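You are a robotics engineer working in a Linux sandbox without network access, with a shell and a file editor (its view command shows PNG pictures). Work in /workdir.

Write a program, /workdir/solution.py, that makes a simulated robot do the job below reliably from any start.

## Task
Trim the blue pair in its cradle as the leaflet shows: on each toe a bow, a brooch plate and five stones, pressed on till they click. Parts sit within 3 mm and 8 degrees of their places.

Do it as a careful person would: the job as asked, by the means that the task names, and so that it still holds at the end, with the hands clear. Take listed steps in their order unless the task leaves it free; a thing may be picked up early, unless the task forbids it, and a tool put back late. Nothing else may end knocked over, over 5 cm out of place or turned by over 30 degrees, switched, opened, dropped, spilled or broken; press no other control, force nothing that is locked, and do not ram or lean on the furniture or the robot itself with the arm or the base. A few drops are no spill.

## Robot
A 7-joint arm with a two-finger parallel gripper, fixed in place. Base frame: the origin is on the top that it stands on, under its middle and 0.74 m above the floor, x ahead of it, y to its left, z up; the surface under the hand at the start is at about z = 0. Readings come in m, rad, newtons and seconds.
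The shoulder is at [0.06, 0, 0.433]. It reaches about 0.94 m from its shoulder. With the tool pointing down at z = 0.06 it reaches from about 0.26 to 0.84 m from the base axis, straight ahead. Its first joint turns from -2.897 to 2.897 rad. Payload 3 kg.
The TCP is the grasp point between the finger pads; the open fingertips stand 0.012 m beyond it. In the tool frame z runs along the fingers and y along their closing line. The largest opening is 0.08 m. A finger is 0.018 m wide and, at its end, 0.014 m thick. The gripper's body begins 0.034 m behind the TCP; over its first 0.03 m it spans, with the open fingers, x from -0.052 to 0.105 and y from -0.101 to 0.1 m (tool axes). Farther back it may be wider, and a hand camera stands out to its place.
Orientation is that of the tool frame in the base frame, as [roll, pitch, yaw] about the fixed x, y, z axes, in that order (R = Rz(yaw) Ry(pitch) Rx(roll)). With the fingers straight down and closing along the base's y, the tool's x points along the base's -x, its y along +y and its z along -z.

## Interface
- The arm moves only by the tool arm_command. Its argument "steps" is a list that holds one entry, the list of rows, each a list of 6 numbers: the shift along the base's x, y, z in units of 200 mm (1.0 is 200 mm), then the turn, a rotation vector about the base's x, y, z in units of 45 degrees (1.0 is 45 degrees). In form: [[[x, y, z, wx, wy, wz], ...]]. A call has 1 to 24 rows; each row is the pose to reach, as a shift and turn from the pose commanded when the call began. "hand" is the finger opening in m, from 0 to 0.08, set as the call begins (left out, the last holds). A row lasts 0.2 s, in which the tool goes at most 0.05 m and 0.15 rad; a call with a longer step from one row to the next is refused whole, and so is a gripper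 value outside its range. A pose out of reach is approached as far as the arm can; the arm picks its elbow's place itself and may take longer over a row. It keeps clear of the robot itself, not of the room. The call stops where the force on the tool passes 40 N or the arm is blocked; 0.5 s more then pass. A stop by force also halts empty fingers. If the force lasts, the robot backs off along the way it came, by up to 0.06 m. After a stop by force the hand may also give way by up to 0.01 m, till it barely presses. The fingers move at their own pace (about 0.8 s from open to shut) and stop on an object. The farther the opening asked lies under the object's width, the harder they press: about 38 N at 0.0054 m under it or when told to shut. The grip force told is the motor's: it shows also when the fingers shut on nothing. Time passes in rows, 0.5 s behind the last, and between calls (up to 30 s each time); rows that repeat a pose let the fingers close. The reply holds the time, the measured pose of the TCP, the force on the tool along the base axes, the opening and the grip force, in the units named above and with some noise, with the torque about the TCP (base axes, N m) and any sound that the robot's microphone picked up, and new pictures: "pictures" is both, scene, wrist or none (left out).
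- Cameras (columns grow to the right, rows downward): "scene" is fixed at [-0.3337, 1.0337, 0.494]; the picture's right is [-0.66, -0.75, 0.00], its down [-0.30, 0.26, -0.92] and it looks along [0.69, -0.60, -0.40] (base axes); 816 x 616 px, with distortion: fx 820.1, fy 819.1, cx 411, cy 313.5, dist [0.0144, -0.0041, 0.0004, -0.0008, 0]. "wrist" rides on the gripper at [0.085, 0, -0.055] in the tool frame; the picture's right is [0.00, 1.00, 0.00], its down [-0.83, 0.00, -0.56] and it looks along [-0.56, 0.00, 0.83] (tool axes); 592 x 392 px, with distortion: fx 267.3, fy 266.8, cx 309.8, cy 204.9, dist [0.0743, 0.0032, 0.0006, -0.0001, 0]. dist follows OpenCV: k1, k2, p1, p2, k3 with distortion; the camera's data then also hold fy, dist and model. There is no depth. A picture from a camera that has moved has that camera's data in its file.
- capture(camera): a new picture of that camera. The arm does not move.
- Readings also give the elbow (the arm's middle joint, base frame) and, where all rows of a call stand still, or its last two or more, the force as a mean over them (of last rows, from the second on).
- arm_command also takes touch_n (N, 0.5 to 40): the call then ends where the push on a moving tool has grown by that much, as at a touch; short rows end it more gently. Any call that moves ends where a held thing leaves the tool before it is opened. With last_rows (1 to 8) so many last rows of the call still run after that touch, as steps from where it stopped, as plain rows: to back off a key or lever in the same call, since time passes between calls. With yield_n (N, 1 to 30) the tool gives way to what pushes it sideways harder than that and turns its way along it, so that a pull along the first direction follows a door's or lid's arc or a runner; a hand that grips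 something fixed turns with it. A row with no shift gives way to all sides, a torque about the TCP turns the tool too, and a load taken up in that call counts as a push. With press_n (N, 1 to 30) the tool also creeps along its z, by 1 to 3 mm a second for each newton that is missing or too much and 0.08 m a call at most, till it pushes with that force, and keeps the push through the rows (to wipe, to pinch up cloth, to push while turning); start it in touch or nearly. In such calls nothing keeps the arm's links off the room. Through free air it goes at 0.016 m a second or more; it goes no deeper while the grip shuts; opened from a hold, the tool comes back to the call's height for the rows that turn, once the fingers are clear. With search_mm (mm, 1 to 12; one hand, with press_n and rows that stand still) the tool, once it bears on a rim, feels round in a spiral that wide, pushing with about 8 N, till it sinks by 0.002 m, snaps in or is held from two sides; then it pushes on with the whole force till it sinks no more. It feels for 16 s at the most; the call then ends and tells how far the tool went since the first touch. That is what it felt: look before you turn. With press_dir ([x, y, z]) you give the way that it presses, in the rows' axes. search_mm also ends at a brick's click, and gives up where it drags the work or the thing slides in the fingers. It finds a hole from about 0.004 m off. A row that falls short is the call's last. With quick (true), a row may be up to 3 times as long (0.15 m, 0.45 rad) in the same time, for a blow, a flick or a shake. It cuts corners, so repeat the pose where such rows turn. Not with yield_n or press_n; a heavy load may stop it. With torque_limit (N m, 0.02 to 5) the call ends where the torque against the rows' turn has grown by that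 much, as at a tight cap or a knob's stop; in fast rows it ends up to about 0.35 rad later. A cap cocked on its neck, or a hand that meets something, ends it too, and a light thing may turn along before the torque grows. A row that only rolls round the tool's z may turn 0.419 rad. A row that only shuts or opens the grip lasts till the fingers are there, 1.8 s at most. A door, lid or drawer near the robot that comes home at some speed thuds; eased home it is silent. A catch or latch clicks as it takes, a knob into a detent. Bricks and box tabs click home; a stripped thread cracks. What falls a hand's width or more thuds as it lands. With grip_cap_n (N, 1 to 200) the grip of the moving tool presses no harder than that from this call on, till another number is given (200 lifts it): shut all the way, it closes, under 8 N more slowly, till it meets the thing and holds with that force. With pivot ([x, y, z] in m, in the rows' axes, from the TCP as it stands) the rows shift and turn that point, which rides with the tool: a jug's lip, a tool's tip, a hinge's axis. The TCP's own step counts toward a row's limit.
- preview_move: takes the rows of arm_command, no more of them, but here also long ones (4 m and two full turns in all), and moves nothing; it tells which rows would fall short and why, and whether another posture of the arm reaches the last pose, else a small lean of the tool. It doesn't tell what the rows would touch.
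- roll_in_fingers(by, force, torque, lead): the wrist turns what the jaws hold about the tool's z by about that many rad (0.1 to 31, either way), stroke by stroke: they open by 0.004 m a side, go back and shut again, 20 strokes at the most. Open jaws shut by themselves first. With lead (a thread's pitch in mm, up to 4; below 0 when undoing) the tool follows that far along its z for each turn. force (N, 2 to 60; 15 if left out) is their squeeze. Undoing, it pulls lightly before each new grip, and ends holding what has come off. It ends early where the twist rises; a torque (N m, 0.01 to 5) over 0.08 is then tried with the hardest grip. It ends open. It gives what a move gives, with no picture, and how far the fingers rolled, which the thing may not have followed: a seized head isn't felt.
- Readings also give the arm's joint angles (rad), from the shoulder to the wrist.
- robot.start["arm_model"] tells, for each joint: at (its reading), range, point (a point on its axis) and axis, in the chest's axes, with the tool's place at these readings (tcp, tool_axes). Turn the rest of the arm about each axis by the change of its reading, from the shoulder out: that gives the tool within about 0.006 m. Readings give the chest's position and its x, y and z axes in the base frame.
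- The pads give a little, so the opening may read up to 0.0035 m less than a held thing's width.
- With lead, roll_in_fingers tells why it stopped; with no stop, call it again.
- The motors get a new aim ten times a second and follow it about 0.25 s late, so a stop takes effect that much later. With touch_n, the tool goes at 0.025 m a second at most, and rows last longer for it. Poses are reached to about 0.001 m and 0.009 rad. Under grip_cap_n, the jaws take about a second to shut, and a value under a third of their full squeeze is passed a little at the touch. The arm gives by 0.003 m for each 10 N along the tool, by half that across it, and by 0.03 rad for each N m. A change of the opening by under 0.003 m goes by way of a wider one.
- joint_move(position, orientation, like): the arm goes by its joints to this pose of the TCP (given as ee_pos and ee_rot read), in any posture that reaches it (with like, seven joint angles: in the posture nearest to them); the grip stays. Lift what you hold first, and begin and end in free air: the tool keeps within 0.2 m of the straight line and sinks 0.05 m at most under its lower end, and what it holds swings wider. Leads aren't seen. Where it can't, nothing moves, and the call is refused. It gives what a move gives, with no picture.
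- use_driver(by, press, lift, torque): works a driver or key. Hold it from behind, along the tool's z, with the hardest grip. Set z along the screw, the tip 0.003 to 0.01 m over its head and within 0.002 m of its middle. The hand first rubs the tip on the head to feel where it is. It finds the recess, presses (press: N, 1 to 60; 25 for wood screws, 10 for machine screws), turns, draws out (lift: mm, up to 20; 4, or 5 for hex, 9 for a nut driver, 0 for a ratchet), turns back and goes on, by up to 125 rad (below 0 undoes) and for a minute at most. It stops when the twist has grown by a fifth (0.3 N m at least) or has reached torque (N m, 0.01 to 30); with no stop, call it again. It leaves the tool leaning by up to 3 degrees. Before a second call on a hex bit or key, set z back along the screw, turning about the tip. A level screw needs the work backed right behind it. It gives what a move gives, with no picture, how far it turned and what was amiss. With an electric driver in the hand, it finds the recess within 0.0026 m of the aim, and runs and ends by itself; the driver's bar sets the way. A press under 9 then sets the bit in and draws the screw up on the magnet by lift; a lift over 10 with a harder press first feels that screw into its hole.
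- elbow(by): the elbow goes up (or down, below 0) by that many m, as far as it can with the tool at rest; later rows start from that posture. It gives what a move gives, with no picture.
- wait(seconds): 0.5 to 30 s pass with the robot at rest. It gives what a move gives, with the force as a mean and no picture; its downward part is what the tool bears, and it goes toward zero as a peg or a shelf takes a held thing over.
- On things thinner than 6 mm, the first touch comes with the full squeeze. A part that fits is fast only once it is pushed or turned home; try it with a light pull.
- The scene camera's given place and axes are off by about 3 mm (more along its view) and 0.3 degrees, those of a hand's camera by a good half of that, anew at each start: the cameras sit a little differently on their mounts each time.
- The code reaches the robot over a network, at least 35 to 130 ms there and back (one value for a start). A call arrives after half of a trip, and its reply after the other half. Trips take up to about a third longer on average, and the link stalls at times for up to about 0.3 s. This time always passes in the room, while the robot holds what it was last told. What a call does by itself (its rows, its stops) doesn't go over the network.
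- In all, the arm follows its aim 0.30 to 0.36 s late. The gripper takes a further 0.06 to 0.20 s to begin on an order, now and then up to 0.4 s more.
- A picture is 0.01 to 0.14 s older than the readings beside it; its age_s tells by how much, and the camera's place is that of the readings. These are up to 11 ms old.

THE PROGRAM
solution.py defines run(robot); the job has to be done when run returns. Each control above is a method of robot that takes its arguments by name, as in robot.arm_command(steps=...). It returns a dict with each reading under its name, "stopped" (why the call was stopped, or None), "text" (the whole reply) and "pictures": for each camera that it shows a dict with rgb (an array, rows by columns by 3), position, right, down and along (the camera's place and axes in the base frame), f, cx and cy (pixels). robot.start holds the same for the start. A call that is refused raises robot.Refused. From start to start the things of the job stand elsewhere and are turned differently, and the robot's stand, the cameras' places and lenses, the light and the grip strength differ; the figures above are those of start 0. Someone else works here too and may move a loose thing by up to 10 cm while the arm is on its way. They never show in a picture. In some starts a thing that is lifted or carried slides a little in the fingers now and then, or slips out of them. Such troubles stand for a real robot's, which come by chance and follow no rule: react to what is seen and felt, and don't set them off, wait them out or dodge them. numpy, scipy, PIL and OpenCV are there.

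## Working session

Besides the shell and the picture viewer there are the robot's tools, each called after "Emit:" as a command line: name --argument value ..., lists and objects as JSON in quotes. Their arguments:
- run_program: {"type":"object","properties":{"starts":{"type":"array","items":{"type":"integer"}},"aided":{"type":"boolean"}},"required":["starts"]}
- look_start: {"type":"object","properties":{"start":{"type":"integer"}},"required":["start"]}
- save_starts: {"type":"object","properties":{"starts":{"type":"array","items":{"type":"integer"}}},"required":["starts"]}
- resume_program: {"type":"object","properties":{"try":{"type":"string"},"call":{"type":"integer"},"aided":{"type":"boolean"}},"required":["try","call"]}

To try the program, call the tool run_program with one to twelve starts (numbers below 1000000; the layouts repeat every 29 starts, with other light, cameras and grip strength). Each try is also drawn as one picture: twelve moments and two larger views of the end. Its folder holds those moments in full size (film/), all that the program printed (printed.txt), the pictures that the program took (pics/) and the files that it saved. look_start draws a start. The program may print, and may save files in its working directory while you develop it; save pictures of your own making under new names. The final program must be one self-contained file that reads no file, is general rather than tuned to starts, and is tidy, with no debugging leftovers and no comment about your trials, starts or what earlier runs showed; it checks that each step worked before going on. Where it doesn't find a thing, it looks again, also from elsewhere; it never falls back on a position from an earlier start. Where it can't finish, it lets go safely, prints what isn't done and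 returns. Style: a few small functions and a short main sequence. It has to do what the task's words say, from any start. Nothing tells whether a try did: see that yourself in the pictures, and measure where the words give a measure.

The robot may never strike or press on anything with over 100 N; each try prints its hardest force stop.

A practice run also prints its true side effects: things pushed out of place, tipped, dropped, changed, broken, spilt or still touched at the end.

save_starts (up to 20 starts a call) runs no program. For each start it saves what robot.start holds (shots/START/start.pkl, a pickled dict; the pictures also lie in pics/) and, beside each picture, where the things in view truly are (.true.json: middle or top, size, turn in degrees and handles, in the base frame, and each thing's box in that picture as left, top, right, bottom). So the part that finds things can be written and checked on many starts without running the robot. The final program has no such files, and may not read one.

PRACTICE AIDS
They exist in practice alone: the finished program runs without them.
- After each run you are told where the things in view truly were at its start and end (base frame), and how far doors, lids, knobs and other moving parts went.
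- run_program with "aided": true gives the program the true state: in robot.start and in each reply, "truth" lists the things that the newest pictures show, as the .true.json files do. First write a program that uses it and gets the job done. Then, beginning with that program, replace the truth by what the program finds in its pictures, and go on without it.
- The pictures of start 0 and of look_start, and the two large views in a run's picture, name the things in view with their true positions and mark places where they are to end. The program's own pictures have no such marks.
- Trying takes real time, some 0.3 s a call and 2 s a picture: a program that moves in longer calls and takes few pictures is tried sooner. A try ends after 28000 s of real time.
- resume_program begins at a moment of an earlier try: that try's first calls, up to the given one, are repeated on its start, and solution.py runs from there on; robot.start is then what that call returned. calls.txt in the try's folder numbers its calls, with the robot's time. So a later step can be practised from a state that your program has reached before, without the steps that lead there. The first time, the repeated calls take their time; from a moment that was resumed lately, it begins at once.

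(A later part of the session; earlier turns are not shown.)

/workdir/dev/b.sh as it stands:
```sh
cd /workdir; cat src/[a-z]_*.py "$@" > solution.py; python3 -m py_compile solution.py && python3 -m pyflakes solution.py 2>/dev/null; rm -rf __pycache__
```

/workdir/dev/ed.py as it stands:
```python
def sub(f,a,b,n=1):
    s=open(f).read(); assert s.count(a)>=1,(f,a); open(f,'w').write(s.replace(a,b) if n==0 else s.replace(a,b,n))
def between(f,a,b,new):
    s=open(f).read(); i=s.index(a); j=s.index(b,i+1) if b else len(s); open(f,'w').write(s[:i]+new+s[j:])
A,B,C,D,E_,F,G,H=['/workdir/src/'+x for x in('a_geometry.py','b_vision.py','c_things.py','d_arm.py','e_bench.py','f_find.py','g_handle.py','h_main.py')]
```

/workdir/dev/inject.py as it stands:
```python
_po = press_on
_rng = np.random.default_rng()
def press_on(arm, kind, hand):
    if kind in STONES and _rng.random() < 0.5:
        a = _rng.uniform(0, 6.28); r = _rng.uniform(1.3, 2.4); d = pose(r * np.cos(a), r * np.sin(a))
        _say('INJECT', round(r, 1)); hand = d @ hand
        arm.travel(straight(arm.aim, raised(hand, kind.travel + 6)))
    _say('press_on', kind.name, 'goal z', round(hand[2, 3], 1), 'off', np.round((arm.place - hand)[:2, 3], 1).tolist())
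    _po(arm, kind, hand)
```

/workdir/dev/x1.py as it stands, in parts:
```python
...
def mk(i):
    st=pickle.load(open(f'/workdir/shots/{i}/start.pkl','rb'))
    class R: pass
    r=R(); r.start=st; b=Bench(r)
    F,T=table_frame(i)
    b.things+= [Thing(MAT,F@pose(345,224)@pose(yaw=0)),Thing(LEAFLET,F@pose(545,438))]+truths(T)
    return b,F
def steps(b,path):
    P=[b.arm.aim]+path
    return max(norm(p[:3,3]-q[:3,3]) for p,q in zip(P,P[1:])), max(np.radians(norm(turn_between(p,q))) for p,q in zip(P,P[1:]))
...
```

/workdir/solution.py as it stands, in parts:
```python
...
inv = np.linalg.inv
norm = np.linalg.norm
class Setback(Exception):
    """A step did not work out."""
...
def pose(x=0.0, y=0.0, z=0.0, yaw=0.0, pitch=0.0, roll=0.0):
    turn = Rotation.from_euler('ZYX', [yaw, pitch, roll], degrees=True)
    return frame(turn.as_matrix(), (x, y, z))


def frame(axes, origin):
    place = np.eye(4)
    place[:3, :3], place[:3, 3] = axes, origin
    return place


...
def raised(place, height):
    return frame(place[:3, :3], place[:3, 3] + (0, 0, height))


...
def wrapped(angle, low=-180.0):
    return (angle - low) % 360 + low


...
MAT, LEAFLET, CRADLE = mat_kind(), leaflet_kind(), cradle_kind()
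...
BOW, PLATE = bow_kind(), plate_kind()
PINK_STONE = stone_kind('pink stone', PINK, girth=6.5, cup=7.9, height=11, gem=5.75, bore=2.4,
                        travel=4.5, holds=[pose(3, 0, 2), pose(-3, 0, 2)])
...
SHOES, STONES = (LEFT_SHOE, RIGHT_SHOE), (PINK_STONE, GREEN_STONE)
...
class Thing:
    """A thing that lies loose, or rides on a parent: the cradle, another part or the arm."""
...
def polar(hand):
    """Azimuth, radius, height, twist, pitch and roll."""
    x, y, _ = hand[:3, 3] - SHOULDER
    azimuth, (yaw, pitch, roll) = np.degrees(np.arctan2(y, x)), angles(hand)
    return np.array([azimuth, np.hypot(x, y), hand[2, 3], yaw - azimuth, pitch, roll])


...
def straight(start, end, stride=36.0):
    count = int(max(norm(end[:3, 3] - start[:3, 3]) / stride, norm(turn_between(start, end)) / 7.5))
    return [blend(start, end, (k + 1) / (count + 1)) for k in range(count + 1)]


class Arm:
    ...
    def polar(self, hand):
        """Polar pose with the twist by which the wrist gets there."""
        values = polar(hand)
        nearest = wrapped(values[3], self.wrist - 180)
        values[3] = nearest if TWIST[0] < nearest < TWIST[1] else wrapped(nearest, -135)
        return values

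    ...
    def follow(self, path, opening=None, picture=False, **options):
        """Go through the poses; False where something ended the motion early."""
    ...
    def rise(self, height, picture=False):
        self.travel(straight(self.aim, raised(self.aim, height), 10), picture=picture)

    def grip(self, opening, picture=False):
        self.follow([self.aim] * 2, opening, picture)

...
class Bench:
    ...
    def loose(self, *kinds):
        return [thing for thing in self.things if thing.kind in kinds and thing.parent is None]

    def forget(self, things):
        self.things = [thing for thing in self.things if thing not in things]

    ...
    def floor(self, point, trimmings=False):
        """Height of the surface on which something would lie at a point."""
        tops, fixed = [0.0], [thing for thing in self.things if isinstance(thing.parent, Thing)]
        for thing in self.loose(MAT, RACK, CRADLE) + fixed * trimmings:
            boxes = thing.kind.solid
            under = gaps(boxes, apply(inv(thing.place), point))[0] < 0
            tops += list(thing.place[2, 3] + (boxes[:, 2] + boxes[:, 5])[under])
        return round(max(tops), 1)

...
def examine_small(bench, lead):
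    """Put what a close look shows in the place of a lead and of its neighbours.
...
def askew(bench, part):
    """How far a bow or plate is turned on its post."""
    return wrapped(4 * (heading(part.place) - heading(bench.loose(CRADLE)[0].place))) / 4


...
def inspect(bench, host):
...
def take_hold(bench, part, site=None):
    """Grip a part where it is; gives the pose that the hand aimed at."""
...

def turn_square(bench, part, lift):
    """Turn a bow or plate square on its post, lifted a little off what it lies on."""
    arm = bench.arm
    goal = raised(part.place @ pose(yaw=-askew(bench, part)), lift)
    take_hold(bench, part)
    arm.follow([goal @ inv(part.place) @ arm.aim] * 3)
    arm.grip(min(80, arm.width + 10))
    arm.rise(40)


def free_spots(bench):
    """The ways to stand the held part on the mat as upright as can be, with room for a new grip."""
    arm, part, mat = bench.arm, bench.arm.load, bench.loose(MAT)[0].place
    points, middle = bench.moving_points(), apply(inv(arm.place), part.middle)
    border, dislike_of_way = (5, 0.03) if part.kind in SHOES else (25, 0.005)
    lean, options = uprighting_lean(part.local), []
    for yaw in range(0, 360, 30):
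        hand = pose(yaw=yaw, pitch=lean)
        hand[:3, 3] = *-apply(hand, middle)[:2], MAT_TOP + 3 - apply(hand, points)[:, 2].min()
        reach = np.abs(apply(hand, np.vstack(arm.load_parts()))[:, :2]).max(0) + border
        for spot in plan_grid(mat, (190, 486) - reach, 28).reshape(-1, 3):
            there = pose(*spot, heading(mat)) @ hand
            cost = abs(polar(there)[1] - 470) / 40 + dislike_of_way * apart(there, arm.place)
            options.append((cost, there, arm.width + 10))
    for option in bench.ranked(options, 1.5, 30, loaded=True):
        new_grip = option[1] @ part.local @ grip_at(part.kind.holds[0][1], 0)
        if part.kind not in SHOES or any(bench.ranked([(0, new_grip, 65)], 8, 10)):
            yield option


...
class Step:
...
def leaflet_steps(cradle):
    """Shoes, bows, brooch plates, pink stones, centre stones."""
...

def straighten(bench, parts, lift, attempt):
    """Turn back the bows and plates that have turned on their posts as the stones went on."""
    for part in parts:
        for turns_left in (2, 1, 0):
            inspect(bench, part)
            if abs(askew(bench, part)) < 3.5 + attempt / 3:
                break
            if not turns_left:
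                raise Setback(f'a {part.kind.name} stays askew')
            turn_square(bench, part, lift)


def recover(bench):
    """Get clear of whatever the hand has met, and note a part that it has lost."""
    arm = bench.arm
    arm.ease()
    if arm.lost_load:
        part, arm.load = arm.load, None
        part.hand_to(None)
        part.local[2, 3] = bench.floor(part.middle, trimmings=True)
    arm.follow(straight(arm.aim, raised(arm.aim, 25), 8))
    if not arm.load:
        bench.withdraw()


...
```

Emit:
run_program --starts '[57,37,34,50,40,42,46,32,54]' --aided true

```text
start 57: the program crashed; ended at 181 s after 74 calls; force stops 0; side effects: none; picture: runs/024_start57/film.png
truly, at the start (base frame, m): shoe cradle middle [0.562, 0.032, 0.027], turned -135.0 degrees; blue left shoe middle [0.349, -0.275, 0.063], turned 53.0 degrees; blue right shoe middle [0.395, -0.061, 0.063], turned 51.0 degrees; white bow middle [0.714, 0.389, 0.024], turned -135.0 degrees; gold brooch plate middle [0.815, 0.288, 0.025], turned -135.0 degrees; white bow middle [0.762, 0.341, 0.024], turned -135.0 degrees; gold brooch plate middle [0.868, 0.235, 0.025], turned -135.0 degrees; pink stone middle [0.409, 0.136, 0.015], turned 75.0 degrees; pink stone middle [0.651, 0.421, 0.015], turned -148.0 degrees; pink stone middle [0.762, 0.028, 0.015], turned 13.0 degrees; pink stone middle [0.788, 0.099, 0.015], turned -102.0 degrees; green centre stone middle [0.532, 0.384, 0.009], turned -128.0 degrees; pink stone middle [0.823, 0.153, 0.015], turned -123.0 degrees; pink stone middle [0.514, 0.265, 0.015], turned 35.0 degrees; pink stone middle [0.587, 0.267, 0.015], turned 39.0 degrees; pink stone middle [0.552, 0.273, 0.015], turned 134.0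 degrees
truly, at the end (base frame, m): shoe cradle middle [0.562, 0.032, 0.027], turned -135.0 degrees; blue left shoe middle [0.522, -0.006, 0.081], turned 45.0 degrees; blue right shoe middle [0.6, 0.072, 0.081], turned 45.0 degrees; white bow middle [0.714, 0.389, 0.024], turned -135.0 degrees; gold brooch plate middle [0.815, 0.288, 0.025], turned -135.0 degrees; white bow middle [0.762, 0.341, 0.024], turned -135.0 degrees; gold brooch plate middle [0.868, 0.235, 0.025], turned -135.0 degrees; pink stone middle [0.409, 0.136, 0.015], turned 75.0 degrees; pink stone middle [0.651, 0.421, 0.015], turned -148.0 degrees; pink stone middle [0.762, 0.028, 0.015], turned 13.0 degrees; pink stone middle [0.788, 0.099, 0.015], turned -102.0 degrees; green centre stone middle [0.532, 0.384, 0.009], turned -128.0 degrees; pink stone middle [0.823, 0.153, 0.015], turned -123.0 degrees; pink stone middle [0.514, 0.265, 0.015], turned 35.0 degrees; pink stone middle [0.587, 0.267, 0.015], turned 39.0 degrees; pink stone middle [0.552, 0.273, 0.015], turned 134.0 degrees
cpu 84 calls 75
Traceback (most recent call last):
  File "solution.py", line 1664, in run
    try: _run(_tap)
         ~~~~^^^^^^
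  File "solution.py", line 1592, in run
    done = trim(bench, steps)
  File "solution.py", line 1580, in trim
    if not persist(bench, do_step, stage):
           ~~~~~~~^^^^^^^^^^^^^^^^^^^^^^^
  File "solution.py", line 1567, in persist
    action(bench, *arguments, attempt)
    ~~~~~~^^^^^^^^^^^^^^^^^^^^^^^^^^^^
  File "solution.py", line 1631, in g
    try: r = f(*a, **k)
             ~^^^^^^^^^
  File "solution.py", line 1521, in do_step
    part = fetch(bench, step.kind, step.site)
  File "solution.py", line 1469, in fetch
    part = locate(bench, kind)
  File "solution.py", line 1631, in g
    try: r = f(*a, **k)
             ~^^^^^^^^^
  File "solution.py", line 1157, in locate
    found = examine_shoe(bench, lead) if kind in SHOES else examine_small(bench, lead)
                                                            ~~~~~~~~~~~~~^^^^^^^^^^^^^
  File "solution.py", line 1076, in examine_small
    for height in [1.7 * CLOSE] * (bench.floor(point) < MAT_TOP) + [CLOSE]:
                  ~~~~~~~~~~~~~~^~~~~~~~~~~~~~~~~~~~~~~~~~~~~~~~
TypeError: can't multiply sequence by non-int of type 'numpy.bool'

start 37: the program crashed; ended at 234 s after 105 calls; force stops 0; side effects: none; picture: runs/024_start37/film.png
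truly, at the start (base frame, m): shoe cradle middle [0.413, 0.186, 0.027], turned 179.0 degrees; blue left shoe middle [0.449, -0.15, 0.063], turned -88.0 degrees; blue right shoe middle [0.365, -0.037, 0.063], turned 95.0 degrees; white bow middle [0.23, 0.58, 0.024], turned -90.0 degrees; gold brooch plate middle [0.373, 0.58, 0.025], turned -90.0 degrees; white bow middle [0.298, 0.58, 0.024], turned -90.0 degrees; gold brooch plate middle [0.447, 0.58, 0.025], turned -90.0 degrees; pink stone middle [0.441, 0.419, 0.015], turned -51.0 degrees; pink stone middle [0.48, 0.441, 0.015], turned -17.0 degrees; pink stone middle [0.144, 0.456, 0.006], turned -44.0 degrees; pink stone middle [0.305, 0.639, 0.015], turned 7.0 degrees; green centre stone middle [0.206, 0.643, 0.018], turned -17.0 degrees; pink stone middle [0.199, 0.469, 0.015], turned 2.0 degrees; pink stone middle [0.311, 0.364, 0.015], turned 21.0 degrees; pink stone middle [0.228, 0.207, 0.015], turned 109.0 degrees; pink stone middle [0.23, 0.368, 0.015], turned -118.0 degrees
truly, at the end (base frame, m): shoe cradle middle [0.413, 0.186, 0.027], turned 179.0 degrees; blue left shoe middle [0.359, 0.188, 0.081], turned -1.0 degrees; blue right shoe middle [0.469, 0.186, 0.081], turned -1.0 degrees; white bow middle [0.23, 0.58, 0.024], turned -90.0 degrees; gold brooch plate middle [0.373, 0.58, 0.025], turned -90.0 degrees; white bow middle [0.298, 0.58, 0.024], turned -90.0 degrees; gold brooch plate middle [0.447, 0.58, 0.025], turned -90.0 degrees; pink stone middle [0.441, 0.419, 0.015], turned -51.0 degrees; pink stone middle [0.48, 0.441, 0.015], turned -17.0 degrees; pink stone middle [0.144, 0.456, 0.006], turned -44.0 degrees; pink stone middle [0.305, 0.639, 0.015], turned 7.0 degrees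; green centre stone middle [0.206, 0.643, 0.018], turned -17.0 degrees; pink stone middle [0.199, 0.469, 0.015], turned 2.0 degrees; pink stone middle [0.311, 0.364, 0.015], turned 21.0 degrees; pink stone middle [0.228, 0.207, 0.015], turned 109.0 degrees; pink stone middle [0.23, 0.368, 0.015], turned -118.0 degrees
cpu 83 calls 106
Traceback (most recent call last):
  File "solution.py", line 1664, in run
    try: _run(_tap)
         ~~~~^^^^^^
  File "solution.py", line 1592, in run
    done = trim(bench, steps)
  File "solution.py", line 1580, in trim
    if not persist(bench, do_step, stage):
           ~~~~~~~^^^^^^^^^^^^^^^^^^^^^^^
  File "solution.py", line 1567, in persist
    action(bench, *arguments, attempt)
    ~~~~~~^^^^^^^^^^^^^^^^^^^^^^^^^^^^
  File "solution.py", line 1631, in g
    try: r = f(*a, **k)
             ~^^^^^^^^^
  File "solution.py", line 1521, in do_step
    part = fetch(bench, step.kind, step.site)
  File "solution.py", line 1469, in fetch
    part = locate(bench, kind)
  File "solution.py", line 1631, in g
    try: r = f(*a, **k)
             ~^^^^^^^^^
  File "solution.py", line 1157, in locate
    found = examine_shoe(bench, lead) if kind in SHOES else examine_small(bench, lead)
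                                                            ~~~~~~~~~~~~~^^^^^^^^^^^^^
  File "solution.py", line 1076, in examine_small
    for height in [1.7 * CLOSE] * (bench.floor(point) < MAT_TOP) + [CLOSE]:
                  ~~~~~~~~~~~~~~^~~~~~~~~~~~~~~~~~~~~~~~~~~~~~~~
TypeError: can't multiply sequence by non-int of type 'numpy.bool'

start 34: the program crashed; ended at 66 s after 22 calls; force stops 0; side effects: none; picture: runs/024_start34/film.png
truly, at the start (base frame, m): shoe cradle middle [0.375, 0.27, 0.027], turned -90.0 degrees; blue left shoe middle [0.369, -0.065, 0.063], turned 90.0 degrees; blue right shoe middle [0.368, 0.05, 0.063], turned 90.0 degrees; white bow middle [0.23, 0.63, 0.024], turned -90.0 degrees; gold brooch plate middle [0.373, 0.63, 0.025], turned -90.0 degrees; white bow middle [0.298, 0.63, 0.024], turned -90.0 degrees; gold brooch plate middle [0.447, 0.63, 0.025], turned -90.0 degrees; pink stone middle [0.452, 0.448, 0.015], turned 97.0 degrees; pink stone middle [0.253, 0.447, 0.015], turned -151.0 degrees; pink stone middle [0.405, 0.439, 0.015], turned 178.0 degrees; pink stone middle [0.356, 0.716, 0.015], turned -53.0 degrees; green centre stone middle [0.175, 0.444, 0.018], turned -161.0 degrees; pink stone middle [0.5, 0.408, 0.015], turned 24.0 degrees; pink stone middle [0.444, 0.543, 0.015], turned -42.0 degrees; pink stone middle [0.304, 0.693, 0.015], turned -83.0 degrees; pink stone middle [0.172, 0.589, 0.015], turned 55.0 degrees
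truly, at the end (base frame, m): shoe cradle middle [0.375, 0.27, 0.027], turned -90.0 degrees; blue left shoe middle [0.369, -0.065, 0.063], turned 90.0 degrees; blue right shoe middle [0.368, 0.05, 0.063], turned 90.0 degrees; white bow middle [0.23, 0.63, 0.024], turned -90.0 degrees; gold brooch plate middle [0.373, 0.63, 0.025], turned -90.0 degrees; white bow middle [0.298, 0.63, 0.024], turned -90.0 degrees; gold brooch plate middle [0.447, 0.63, 0.025], turned -90.0 degrees; pink stone middle [0.452, 0.448, 0.015], turned 97.0 degrees; pink stone middle [0.253, 0.447, 0.015], turned -151.0 degrees; pink stone middle [0.405, 0.439, 0.015], turned 178.0 degrees; pink stone middle [0.356, 0.716, 0.015], turned -53.0 degrees; green centre stone middle [0.175, 0.444, 0.018], turned -161.0 degrees; pink stone middle [0.5, 0.408, 0.015], turned 24.0 degrees; pink stone middle [0.444, 0.543, 0.015], turned -42.0 degrees; pink stone middle [0.304, 0.693, 0.015], turned -83.0 degrees; pink stone middle [0.172, 0.589, 0.015], turned 55.0 degrees
cpu 76 calls 23
Traceback (most recent call last):
  File "solution.py", line 1664, in run
    try: _run(_tap)
         ~~~~^^^^^^
  File "solution.py", line 1591, in run
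    persist(bench, make_room, [Thing(step.kind, step.slot, cradle.part) for step in steps[:2]])
    ~~~~~~~^^^^^^^^^^^^^^^^^^^^^^^^^^^^^^^^^^^^^^^^^^^^^^^^^^^^^^^^^^^^^^^^^^^^^^^^^^^^^^^^^^^^
  File "solution.py", line 1567, in persist
    action(bench, *arguments, attempt)
    ~~~~~~^^^^^^^^^^^^^^^^^^^^^^^^^^^^
  File "solution.py", line 1458, in make_room
    for stone in examine_small(bench, lead)[:1]:
                 ~~~~~~~~~~~~~^^^^^^^^^^^^^
  File "solution.py", line 1076, in examine_small
    for height in [1.7 * CLOSE] * (bench.floor(point) < MAT_TOP) + [CLOSE]:
                  ~~~~~~~~~~~~~~^~~~~~~~~~~~~~~~~~~~~~~~~~~~~~~~
TypeError: can't multiply sequence by non-int of type 'numpy.bool'

start 50: the program crashed; ended at 67 s after 22 calls; force stops 0; side effects: none; picture: runs/024_start50/film.png
truly, at the start (base frame, m): shoe cradle middle [0.375, 0.32, 0.027], turned -90.0 degrees; blue left shoe middle [0.368, -0.015, 0.063], turned 90.0 degrees; blue right shoe middle [0.368, 0.1, 0.063], turned 90.0 degrees; white bow middle [0.23, 0.68, 0.024], turned -90.0 degrees; gold brooch plate middle [0.373, 0.68, 0.025], turned -90.0 degrees; white bow middle [0.298, 0.68, 0.024], turned -90.0 degrees; gold brooch plate middle [0.447, 0.68, 0.025], turned -90.0 degrees; pink stone middle [0.316, 0.601, 0.015], turned -8.0 degrees; pink stone middle [0.271, 0.618, 0.015], turned 127.0 degrees; pink stone middle [0.418, 0.624, 0.015], turned -65.0 degrees; pink stone middle [0.147, 0.466, 0.006], turned 38.0 degrees; green centre stone middle [0.352, 0.548, 0.018], turned 9.0 degrees; pink stone middle [0.207, 0.454, 0.015], turned -5.0 degrees; pink stone middle [0.505, 0.557, 0.015], turned -84.0 degrees; pink stone middle [0.458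, 0.569, 0.015], turned -176.0 degrees; pink stone middle [0.516, 0.456, 0.015], turned 68.0 degrees
truly, at the end (base frame, m): shoe cradle middle [0.375, 0.32, 0.027], turned -90.0 degrees; blue left shoe middle [0.368, -0.015, 0.063], turned 90.0 degrees; blue right shoe middle [0.368, 0.1, 0.063], turned 90.0 degrees; white bow middle [0.23, 0.68, 0.024], turned -90.0 degrees; gold brooch plate middle [0.373, 0.68, 0.025], turned -90.0 degrees; white bow middle [0.298, 0.68, 0.024], turned -90.0 degrees; gold brooch plate middle [0.447, 0.68, 0.025], turned -90.0 degrees; pink stone middle [0.316, 0.601, 0.015], turned -8.0 degrees; pink stone middle [0.271, 0.618, 0.015], turned 127.0 degrees; pink stone middle [0.418, 0.624, 0.015], turned -65.0 degrees; pink stone middle [0.147, 0.466, 0.006], turned 38.0 degrees; green centre stone middle [0.352, 0.548, 0.018], turned 9.0 degrees; pink stone middle [0.207, 0.454, 0.015], turned -5.0 degrees; pink stone middle [0.505, 0.557, 0.015], turned -84.0 degrees; pink stone middle [0.458, 0.569, 0.015], turned -176.0 degrees; pink stone middle [0.516, 0.456, 0.015], turned 68.0 degrees
cpu 73 calls 23
Traceback (most recent call last):
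  File "solution.py", line 1664, in run
    try: _run(_tap)
         ~~~~^^^^^^
  File "solution.py", line 1591, in run
    persist(bench, make_room, [Thing(step.kind, step.slot, cradle.part) for step in steps[:2]])
    ~~~~~~~^^^^^^^^^^^^^^^^^^^^^^^^^^^^^^^^^^^^^^^^^^^^^^^^^^^^^^^^^^^^^^^^^^^^^^^^^^^^^^^^^^^^
  File "solution.py", line 1567, in persist
    action(bench, *arguments, attempt)
    ~~~~~~^^^^^^^^^^^^^^^^^^^^^^^^^^^^
  File "solution.py", line 1458, in make_room
    for stone in examine_small(bench, lead)[:1]:
                 ~~~~~~~~~~~~~^^^^^^^^^^^^^
  File "solution.py", line 1076, in examine_small
    for height in [1.7 * CLOSE] * (bench.floor(point) < MAT_TOP) + [CLOSE]:
                  ~~~~~~~~~~~~~~^~~~~~~~~~~~~~~~~~~~~~~~~~~~~~~~
TypeError: can't multiply sequence by non-int of type 'numpy.bool'

start 40: the program crashed; ended at 190 s after 82 calls; force stops 0; side effects: none; picture: runs/024_start40/film.png
truly, at the start (base frame, m): shoe cradle middle [0.375, 0.22, 0.027], turned -90.0 degrees; blue left shoe middle [0.35, -0.172, 0.063], turned -78.0 degrees; blue right shoe middle [0.368, 0.0, 0.063], turned 90.0 degrees; white bow middle [0.23, 0.58, 0.024], turned -90.0 degrees; gold brooch plate middle [0.373, 0.58, 0.025], turned -90.0 degrees; white bow middle [0.298, 0.58, 0.024], turned -90.0 degrees; gold brooch plate middle [0.447, 0.58, 0.025], turned -90.0 degrees; pink stone middle [0.32, 0.463, 0.015], turned -58.0 degrees; pink stone middle [0.197, 0.385, 0.015], turned 135.0 degrees; pink stone middle [0.257, 0.38, 0.015], turned 106.0 degrees; pink stone middle [0.399, 0.457, 0.015], turned -139.0 degrees; green centre stone middle [0.379, 0.07, 0.018], turned -109.0 degrees; pink stone middle [0.447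, 0.378, 0.015], turned -54.0 degrees; pink stone middle [0.455, 0.426, 0.015], turned 28.0 degrees; pink stone middle [-0.005, 0.374, 0.006], turned 93.0 degrees; pink stone middle [0.397, 0.394, 0.015], turned -111.0 degrees
truly, at the end (base frame, m): shoe cradle middle [0.375, 0.22, 0.027], turned -90.0 degrees; blue left shoe middle [0.374, 0.166, 0.081], turned 90.0 degrees; blue right shoe middle [0.374, 0.276, 0.081], turned 90.0 degrees; white bow middle [0.23, 0.58, 0.024], turned -90.0 degrees; gold brooch plate middle [0.373, 0.58, 0.025], turned -90.0 degrees; white bow middle [0.298, 0.58, 0.024], turned -90.0 degrees; gold brooch plate middle [0.447, 0.58, 0.025], turned -90.0 degrees; pink stone middle [0.32, 0.463, 0.015], turned -58.0 degrees; pink stone middle [0.197, 0.385, 0.015], turned 135.0 degrees; pink stone middle [0.257, 0.38, 0.015], turned 106.0 degrees; pink stone middle [0.399, 0.457, 0.015], turned -139.0 degrees; green centre stone middle [0.379, 0.07, 0.018], turned -109.0 degrees; pink stone middle [0.447, 0.378, 0.015], turned -54.0 degrees; pink stone middle [0.455, 0.426, 0.015], turned 28.0 degrees; pink stone middle [-0.005, 0.374, 0.006], turned 93.0 degrees; pink stone middle [0.397, 0.394, 0.015], turned -111.0 degrees
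cpu 84 calls 83
Traceback (most recent call last):
  File "solution.py", line 1664, in run
    try: _run(_tap)
         ~~~~^^^^^^
  File "solution.py", line 1592, in run
    done = trim(bench, steps)
  File "solution.py", line 1580, in trim
    if not persist(bench, do_step, stage):
           ~~~~~~~^^^^^^^^^^^^^^^^^^^^^^^
  File "solution.py", line 1567, in persist
    action(bench, *arguments, attempt)
    ~~~~~~^^^^^^^^^^^^^^^^^^^^^^^^^^^^
  File "solution.py", line 1631, in g
    try: r = f(*a, **k)
             ~^^^^^^^^^
  File "solution.py", line 1521, in do_step
    part = fetch(bench, step.kind, step.site)
  File "solution.py", line 1469, in fetch
    part = locate(bench, kind)
  File "solution.py", line 1631, in g
    try: r = f(*a, **k)
             ~^^^^^^^^^
  File "solution.py", line 1157, in locate
    found = examine_shoe(bench, lead) if kind in SHOES else examine_small(bench, lead)
                                                            ~~~~~~~~~~~~~^^^^^^^^^^^^^
  File "solution.py", line 1076, in examine_small
    for height in [1.7 * CLOSE] * (bench.floor(point) < MAT_TOP) + [CLOSE]:
                  ~~~~~~~~~~~~~~^~~~~~~~~~~~~~~~~~~~~~~~~~~~~~~~
TypeError: can't multiply sequence by non-int of type 'numpy.bool'

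start 42: the program crashed; ended at 78 s after 25 calls; force stops 0; side effects: none; picture: runs/024_start42/film.png
truly, at the start (base frame, m): shoe cradle middle [0.375, 0.22, 0.027], turned -90.0 degrees; blue left shoe middle [0.378, -0.165, 0.063], turned 95.0 degrees; blue right shoe middle [0.368, 0.0, 0.063], turned 90.0 degrees; white bow middle [0.23, 0.58, 0.024], turned -90.0 degrees; gold brooch plate middle [0.373, 0.58, 0.025], turned -90.0 degrees; white bow middle [0.298, 0.58, 0.024], turned -90.0 degrees; gold brooch plate middle [0.447, 0.58, 0.025], turned -90.0 degrees; pink stone middle [0.339, 0.456, 0.015], turned -64.0 degrees; pink stone middle [0.126, 0.438, 0.007], turned -90.0 degrees; pink stone middle [0.437, 0.68, 0.015], turned 134.0 degrees; pink stone middle [0.225, 0.647, 0.015], turned -15.0 degrees; green centre stone middle [0.344, 0.375, 0.018], turned -66.0 degrees; pink stone middle [0.171, 0.547, 0.015], turned 9.0 degrees; pink stone middle [0.453, 0.43, 0.015], turned 74.0 degrees; pink stone middle [0.494, 0.378, 0.015], turned -178.0 degrees; pink stone middle [0.211, 0.192, 0.015], turned 42.0 degrees
truly, at the end (base frame, m): shoe cradle middle [0.375, 0.22, 0.027], turned -90.0 degrees; blue left shoe middle [0.378, -0.165, 0.063], turned 95.0 degrees; blue right shoe middle [0.368, 0.0, 0.063], turned 90.0 degrees; white bow middle [0.23, 0.58, 0.024], turned -90.0 degrees; gold brooch plate middle [0.373, 0.58, 0.025], turned -90.0 degrees; white bow middle [0.298, 0.58, 0.024], turned -90.0 degrees; gold brooch plate middle [0.447, 0.58, 0.025], turned -90.0 degrees; pink stone middle [0.339, 0.456, 0.015], turned -64.0 degrees; pink stone middle [0.126, 0.438, 0.007], turned -90.0 degrees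; pink stone middle [0.437, 0.68, 0.015], turned 134.0 degrees; pink stone middle [0.225, 0.647, 0.015], turned -15.0 degrees; green centre stone middle [0.344, 0.375, 0.018], turned -66.0 degrees; pink stone middle [0.171, 0.547, 0.015], turned 9.0 degrees; pink stone middle [0.453, 0.43, 0.015], turned 74.0 degrees; pink stone middle [0.494, 0.378, 0.015], turned -178.0 degrees; pink stone middle [0.211, 0.192, 0.015], turned 42.0 degrees
cpu 67 calls 26
Traceback (most recent call last):
  File "solution.py", line 1664, in run
    try: _run(_tap)
         ~~~~^^^^^^
  File "solution.py", line 1591, in run
    persist(bench, make_room, [Thing(step.kind, step.slot, cradle.part) for step in steps[:2]])
    ~~~~~~~^^^^^^^^^^^^^^^^^^^^^^^^^^^^^^^^^^^^^^^^^^^^^^^^^^^^^^^^^^^^^^^^^^^^^^^^^^^^^^^^^^^^
  File "solution.py", line 1567, in persist
    action(bench, *arguments, attempt)
    ~~~~~~^^^^^^^^^^^^^^^^^^^^^^^^^^^^
  File "solution.py", line 1458, in make_room
    for stone in examine_small(bench, lead)[:1]:
                 ~~~~~~~~~~~~~^^^^^^^^^^^^^
  File "solution.py", line 1076, in examine_small
    for height in [1.7 * CLOSE] * (bench.floor(point) < MAT_TOP) + [CLOSE]:
                  ~~~~~~~~~~~~~~^~~~~~~~~~~~~~~~~~~~~~~~~~~~~~~~
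TypeError: can't multiply sequence by non-int of type 'numpy.bool'

start 46: the program crashed; ended at 181 s after 76 calls; force stops 0; side effects: none; picture: runs/024_start46/film.png
truly, at the start (base frame, m): shoe cradle middle [0.375, 0.32, 0.027], turned -90.0 degrees; blue left shoe middle [0.413, -0.006, 0.063], turned 84.0 degrees; blue right shoe middle [0.368, 0.1, 0.063], turned 90.0 degrees; white bow middle [0.23, 0.68, 0.024], turned -90.0 degrees; gold brooch plate middle [0.373, 0.68, 0.025], turned -90.0 degrees; white bow middle [0.298, 0.68, 0.024], turned -90.0 degrees; gold brooch plate middle [0.447, 0.68, 0.025], turned -90.0 degrees; pink stone middle [0.38, 0.546, 0.015], turned 108.0 degrees; pink stone middle [0.273, 0.552, 0.015], turned 31.0 degrees; pink stone middle [0.188, 0.442, 0.015], turned 148.0 degrees; pink stone middle [0.511, 0.602, 0.015], turned 95.0 degrees; green centre stone middle [0.31, 0.476, 0.018], turned 147.0 degrees; pink stone middle [0.339, 0.745, 0.015], turned 136.0 degrees; pink stone middle [0.467, 0.565, 0.015], turned 169.0 degrees; pink stone middle [0.201, 0.242, 0.015], turned -92.0 degrees; pink stone middle [0.441, 0.623, 0.015], turned 60.0 degrees
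truly, at the end (base frame, m): shoe cradle middle [0.375, 0.32, 0.027], turned -90.0 degrees; blue left shoe middle [0.374, 0.265, 0.081], turned 90.0 degrees; blue right shoe middle [0.372, 0.375, 0.081], turned 90.0 degrees; white bow middle [0.23, 0.68, 0.024], turned -90.0 degrees; gold brooch plate middle [0.373, 0.68, 0.025], turned -90.0 degrees; white bow middle [0.298, 0.68, 0.024], turned -90.0 degrees; gold brooch plate middle [0.447, 0.68, 0.025], turned -90.0 degrees; pink stone middle [0.38, 0.546, 0.015], turned 108.0 degrees; pink stone middle [0.273, 0.552, 0.015], turned 31.0 degrees; pink stone middle [0.188, 0.442, 0.015], turned 148.0 degrees; pink stone middle [0.511, 0.602, 0.015], turned 95.0 degrees; green centre stone middle [0.31, 0.476, 0.018], turned 147.0 degrees; pink stone middle [0.339, 0.745, 0.015], turned 136.0 degrees; pink stone middle [0.467, 0.565, 0.015], turned 169.0 degrees; pink stone middle [0.201, 0.242, 0.015], turned -92.0 degrees; pink stone middle [0.441, 0.623, 0.015], turned 60.0 degrees
cpu 76 calls 77
Traceback (most recent call last):
  File "solution.py", line 1664, in run
    try: _run(_tap)
         ~~~~^^^^^^
  File "solution.py", line 1592, in run
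    done = trim(bench, steps)
  File "solution.py", line 1580, in trim
    if not persist(bench, do_step, stage):
           ~~~~~~~^^^^^^^^^^^^^^^^^^^^^^^
  File "solution.py", line 1567, in persist
    action(bench, *arguments, attempt)
    ~~~~~~^^^^^^^^^^^^^^^^^^^^^^^^^^^^
  File "solution.py", line 1631, in g
    try: r = f(*a, **k)
             ~^^^^^^^^^
  File "solution.py", line 1521, in do_step
    part = fetch(bench, step.kind, step.site)
  File "solution.py", line 1469, in fetch
    part = locate(bench, kind)
  File "solution.py", line 1631, in g
    try: r = f(*a, **k)
             ~^^^^^^^^^
  File "solution.py", line 1157, in locate
    found = examine_shoe(bench, lead) if kind in SHOES else examine_small(bench, lead)
                                                            ~~~~~~~~~~~~~^^^^^^^^^^^^^
  File "solution.py", line 1076, in examine_small
    for height in [1.7 * CLOSE] * (bench.floor(point) < MAT_TOP) + [CLOSE]:
                  ~~~~~~~~~~~~~~^~~~~~~~~~~~~~~~~~~~~~~~~~~~~~~~
TypeError: can't multiply sequence by non-int of type 'numpy.bool'

start 32: the program crashed; ended at 67 s after 24 calls; force stops 0; side effects: none; picture: runs/024_start32/film.png
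truly, at the start (base frame, m): shoe cradle middle [0.395, -0.001, 0.027], turned -171.0 degrees; blue left shoe middle [0.424, -0.347, 0.063], turned -79.0 degrees; blue right shoe middle [0.368, -0.2, 0.063], turned 90.0 degrees; white bow middle [0.23, 0.38, 0.024], turned -90.0 degrees; gold brooch plate middle [0.373, 0.38, 0.025], turned -90.0 degrees; white bow middle [0.298, 0.38, 0.024], turned -90.0 degrees; gold brooch plate middle [0.447, 0.38, 0.025], turned -90.0 degrees; pink stone middle [0.318, 0.477, 0.015], turned 79.0 degrees; pink stone middle [0.311, 0.25, 0.015], turned -147.0 degrees; pink stone middle [0.407, 0.246, 0.015], turned -77.0 degrees; pink stone middle [0.405, 0.197, 0.015], turned 73.0 degrees; green centre stone middle [0.173, 0.322, 0.018], turned 80.0 degrees; pink stone middle [0.518, 0.291, 0.015], turned 48.0 degrees; pink stone middle [0.229, 0.323, 0.015], turned -17.0 degrees; pink stone middle [0.225, 0.217, 0.015], turned -16.0 degrees; pink stone middle [0.451, 0.445, 0.015], turned 162.0 degrees
truly, at the end (base frame, m): shoe cradle middle [0.395, -0.001, 0.027], turned -171.0 degrees; blue left shoe middle [0.424, -0.347, 0.063], turned -79.0 degrees; blue right shoe middle [0.368, -0.2, 0.063], turned 90.0 degrees; white bow middle [0.23, 0.38, 0.024], turned -90.0 degrees; gold brooch plate middle [0.373, 0.38, 0.025], turned -90.0 degrees; white bow middle [0.298, 0.38, 0.024], turned -90.0 degrees; gold brooch plate middle [0.447, 0.38, 0.025], turned -90.0 degrees; pink stone middle [0.318, 0.477, 0.015], turned 79.0 degrees; pink stone middle [0.311, 0.25, 0.015], turned -147.0 degrees; pink stone middle [0.407, 0.246, 0.015], turned -77.0 degrees; pink stone middle [0.405, 0.197, 0.015], turned 73.0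 degrees; green centre stone middle [0.173, 0.322, 0.018], turned 80.0 degrees; pink stone middle [0.518, 0.291, 0.015], turned 48.0 degrees; pink stone middle [0.229, 0.323, 0.015], turned -17.0 degrees; pink stone middle [0.225, 0.217, 0.015], turned -16.0 degrees; pink stone middle [0.451, 0.445, 0.015], turned 162.0 degrees
cpu 64 calls 25
Traceback (most recent call last):
  File "solution.py", line 1664, in run
    try: _run(_tap)
         ~~~~^^^^^^
  File "solution.py", line 1591, in run
    persist(bench, make_room, [Thing(step.kind, step.slot, cradle.part) for step in steps[:2]])
    ~~~~~~~^^^^^^^^^^^^^^^^^^^^^^^^^^^^^^^^^^^^^^^^^^^^^^^^^^^^^^^^^^^^^^^^^^^^^^^^^^^^^^^^^^^^
  File "solution.py", line 1567, in persist
    action(bench, *arguments, attempt)
    ~~~~~~^^^^^^^^^^^^^^^^^^^^^^^^^^^^
  File "solution.py", line 1458, in make_room
    for stone in examine_small(bench, lead)[:1]:
                 ~~~~~~~~~~~~~^^^^^^^^^^^^^
  File "solution.py", line 1076, in examine_small
    for height in [1.7 * CLOSE] * (bench.floor(point) < MAT_TOP) + [CLOSE]:
                  ~~~~~~~~~~~~~~^~~~~~~~~~~~~~~~~~~~~~~~~~~~~~~~
TypeError: can't multiply sequence by non-int of type 'numpy.bool'

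start 54: the program crashed; ended at 195 s after 81 calls; force stops 0; side effects: none; picture: runs/024_start54/film.png
truly, at the start (base frame, m): shoe cradle middle [0.375, 0.22, 0.027], turned -90.0 degrees; blue left shoe middle [0.321, -0.161, 0.063], turned 92.0 degrees; blue right shoe middle [0.42, -0.009, 0.063], turned 69.0 degrees; white bow middle [0.23, 0.58, 0.024], turned -90.0 degrees; gold brooch plate middle [0.373, 0.58, 0.025], turned -90.0 degrees; white bow middle [0.298, 0.58, 0.024], turned -90.0 degrees; gold brooch plate middle [0.447, 0.58, 0.025], turned -90.0 degrees; pink stone middle [0.148, 0.428, 0.006], turned -89.0 degrees; pink stone middle [0.389, 0.504, 0.015], turned -166.0 degrees; pink stone middle [0.237, 0.452, 0.015], turned 174.0 degrees; pink stone middle [0.367, 0.361, 0.015], turned 15.0 degrees; green centre stone middle [0.178, 0.224, 0.018], turned 96.0 degrees; pink stone middle [0.519, 0.443, 0.015], turned 3.0 degrees; pink stone middle [0.263, 0.48, 0.015], turned 153.0 degrees; pink stone middle [0.33, 0.402, 0.015], turned -160.0 degrees; pink stone middle [0.517, 0.415, 0.015], turned -89.0 degrees
truly, at the end (base frame, m): shoe cradle middle [0.375, 0.22, 0.027], turned -90.0 degrees; blue left shoe middle [0.374, 0.164, 0.081], turned 90.0 degrees; blue right shoe middle [0.374, 0.275, 0.081], turned 90.0 degrees; white bow middle [0.23, 0.58, 0.024], turned -90.0 degrees; gold brooch plate middle [0.373, 0.58, 0.025], turned -90.0 degrees; white bow middle [0.298, 0.58, 0.024], turned -90.0 degrees; gold brooch plate middle [0.447, 0.58, 0.025], turned -90.0 degrees; pink stone middle [0.148, 0.428, 0.006], turned -89.0 degrees; pink stone middle [0.389, 0.504, 0.015], turned -166.0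 degrees; pink stone middle [0.237, 0.452, 0.015], turned 174.0 degrees; pink stone middle [0.367, 0.361, 0.015], turned 15.0 degrees; green centre stone middle [0.178, 0.224, 0.018], turned 96.0 degrees; pink stone middle [0.519, 0.443, 0.015], turned 3.0 degrees; pink stone middle [0.263, 0.48, 0.015], turned 153.0 degrees; pink stone middle [0.33, 0.402, 0.015], turned -160.0 degrees; pink stone middle [0.517, 0.415, 0.015], turned -89.0 degrees
cpu 78 calls 82
Traceback (most recent call last):
  File "solution.py", line 1664, in run
    try: _run(_tap)
         ~~~~^^^^^^
  File "solution.py", line 1592, in run
    done = trim(bench, steps)
  File "solution.py", line 1580, in trim
    if not persist(bench, do_step, stage):
           ~~~~~~~^^^^^^^^^^^^^^^^^^^^^^^
  File "solution.py", line 1567, in persist
    action(bench, *arguments, attempt)
    ~~~~~~^^^^^^^^^^^^^^^^^^^^^^^^^^^^
  File "solution.py", line 1631, in g
    try: r = f(*a, **k)
             ~^^^^^^^^^
  File "solution.py", line 1521, in do_step
    part = fetch(bench, step.kind, step.site)
  File "solution.py", line 1469, in fetch
    part = locate(bench, kind)
  File "solution.py", line 1631, in g
    try: r = f(*a, **k)
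             ~^^^^^^^^^
  File "solution.py", line 1157, in locate
    found = examine_shoe(bench, lead) if kind in SHOES else examine_small(bench, lead)
                                                            ~~~~~~~~~~~~~^^^^^^^^^^^^^
  File "solution.py", line 1076, in examine_small
    for height in [1.7 * CLOSE] * (bench.floor(point) < MAT_TOP) + [CLOSE]:
                  ~~~~~~~~~~~~~~^~~~~~~~~~~~~~~~~~~~~~~~~~~~~~~~
TypeError: can't multiply sequence by non-int of type 'numpy.bool'
```

```bash
cd /workdir; python3 - <<'E'
import sys; sys.path.insert(0,'dev')
from ed import *
sub(E_,"return round(max(tops), 1)","return round(float(max(tops)), 1)")
between(G,"def turn_square","def free_spots",'''def turn_square(bench, part, lift):
    """Turn a bow or plate square on its post, lifted a little off what it lies on."""
    arm = bench.arm
    square = raised(part.place @ pose(yaw=-askew(bench, part)), lift)
    take_hold(bench, part)
    hand = square @ inv(part.place) @ arm.aim
    arm.follow(straight(arm.aim, hand) + [hand] * 2)
    arm.grip(min(80, arm.width + 10))
    arm.rise(40)


''')
between(H,"def straighten","def recover",'''def straighten(bench, parts, lift, attempt):
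    """Turn back the bows and plates that have turned on their posts as the stones went on."""
    for _ in range(3):
        square = True
        for part in parts:
            inspect(bench, part)
            if abs(askew(bench, part)) > 3.5 + attempt / 3:
                turn_square(bench, part, lift)
                square = False
        if square:
            return
    raise Setback('a bow or plate stays askew')


''')
E
sh dev/b.sh dev/log.py dev/inject.py; grep -n "\] \* \| \* (.*[<>]" src/*.py | cut -c1-170; python3 -m pyflakes solution.py 2>&1 | head
cat > dev/z7.py <<'E'
import sys; sys.path.insert(0,'/workdir/dev')
from x1 import *
# smoke test of the handling with a perfect arm
b,F=mk(28); cr=b.loose(CRADLE)[0]; cst=Step('c',CRADLE); cst.part=cr; S=leaflet_steps(cst)
st=b.arm.reply
class R:
    class Refused(Exception): pass
    def preview_move(s,steps): return dict(text='')
    def arm_command(s,steps,pictures='none',**k):
        rows=np.array(steps[0]); d=np.diff(np.vstack([np.zeros(6),rows]),axis=0)
        assert len(rows)<=24 and norm(d[:,:3],axis=1).max()*200<=50 and np.radians(norm(d[:,3:],axis=1).max()*45)<=0.16,d
        a=b.arm.aim; p=frame(Rotation.from_rotvec(rows[-1,3:]*45,degrees=True).as_matrix()@a[:3,:3],a[:3,3]+200*rows[-1,:3])
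        r=dict(b.arm.reply); r['ee_pos']=p[:3,3]/1000; r['ee_rot']=Rotation.from_matrix(p[:3,:3]*(-1,1,-1)).as_euler('xyz'); r['stopped']=None; r['text']=''
        j=list(r['joint angles']); j[6]=-np.radians(wrapped(polar(p)[3],-135)); r['joint angles']=j
        if 'hand' in k: r['grip_width']=k['hand'] or r['grip_width']-0.008
        return r
b.arm.robot=R()
b.forget(b.loose(*SHOES,BOW,PLATE))
for s in S: s.part=Thing(s.kind,s.slot@pose(yaw=12*(s.kind in(PLATE,BOW))),s.host.part); b.things.append(s.part)
g=straighten.__globals__
g['fit']=lambda shape,place,*a,**k:(place,1.0)
straighten(b,[s.part for s in S[2:6]],1.2,0); print([round(askew(b,s.part)) for s in S[2:6]])
for s in S[2:6]:
    s.part.local=s.slot@pose(yaw=13); turn_square(b,s.part,1.2)
print(examine_small(b,Thing(PINK_STONE,pose(400,-700,0))) if 0 else '', examine_small(b,Thing(PINK_STONE,F@pose(100,300,0))))
E
python3 dev/z7.py
```

```text
src/b_vision.py:143:    farther = shape[:, 9] * sight[:, 2] > shape[:, 10] * ahead
src/b_vision.py:144:    side = shape[:, 9:10] * shape[:, 3:6] + shape[:, 10:] * (0, 0, 1)
src/b_vision.py:145:    return shape[:, :3] + farther[:, None] * side
src/b_vision.py:157:    normals = along[:, ::-1] * (1, -1) / norm(along, axis=1, keepdims=True)
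src/b_vision.py:160:    profile = view.colours(pixels[:, None] + offsets[:, None] * normals[:, None])
src/b_vision.py:166:    merit = crest * strength[:, 1:-1] * (1 - 0.5 * (offsets[1:-1] / span) ** 2)
src/b_vision.py:171:    return points[keep], pixels[keep] + shift[:, None] * normals[keep], normals[keep], in_view.sum()
src/d_arm.py:155:        if not self.follow(path + [path[-1]] * 2, opening, picture):
src/d_arm.py:172:            if norm((self.place - goal)[:3, 3] * weights) > 0.8:
src/d_arm.py:178:        self.follow([self.aim] * 2)
src/d_arm.py:181:            self.follow([pose(*GIVE * force) @ self.aim] * 3)
src/d_arm.py:194:            self.follow([self.aim] * 6, press_n=force, press_dir=[0, 0, -1], **search)
src/d_arm.py:203:        self.follow([self.aim] * 2, opening, picture)
src/e_bench.py:101:            detours += [[((start[0] + end[0]) / 2, 450)]] * (int(min(start[1], end[1])) < 400)
src/e_bench.py:146:        rows = [*up[1:]] * int(climbs) + [*across[int(not climbs):]] + [*down] * int(sinks)
src/f_find.py:146:    for height in [1.7 * CLOSE] * (bench.floor(point) < MAT_TOP) + [CLOSE]:
src/f_find.py:218:            return 0.5 * thing.score * (thing.score < 0.7)
src/g_handle.py:135:    arm.follow(straight(arm.aim, hand) + [hand] * 2)
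src/h_main.py:77:            bench.barren += [part.middle] * (kind in STONES)
python3.13: No module named pyflakesTraceback (most recent call last):
  File "/workdir/dev/z7.py", line 22, in <module>
    straighten(b,[s.part for s in S[2:6]],1.2,0); print([round(askew(b,s.part)) for s in S[2:6]])
    ~~~~~~~~~~^^^^^^^^^^^^^^^^^^^^^^^^^^^^^^^^^^
  File "<string>", line 1543, in straighten
lib.Setback: a bow or plate stays askew
```

```bash
cd /workdir; sed -i "s/g\['fit'\]=lambda shape,place,\*a,\*\*k:(place,1.0)/g['fit']=lambda shape,place,*a,**k:(place,1.0-0.01*abs(wrapped(4*(heading(place)-heading(cr.place)))\/4))/" dev/z7.py; python3 dev/z7.py 2>&1 | tail -5
```

```text
[0, 0, 0, 0]
 []
```

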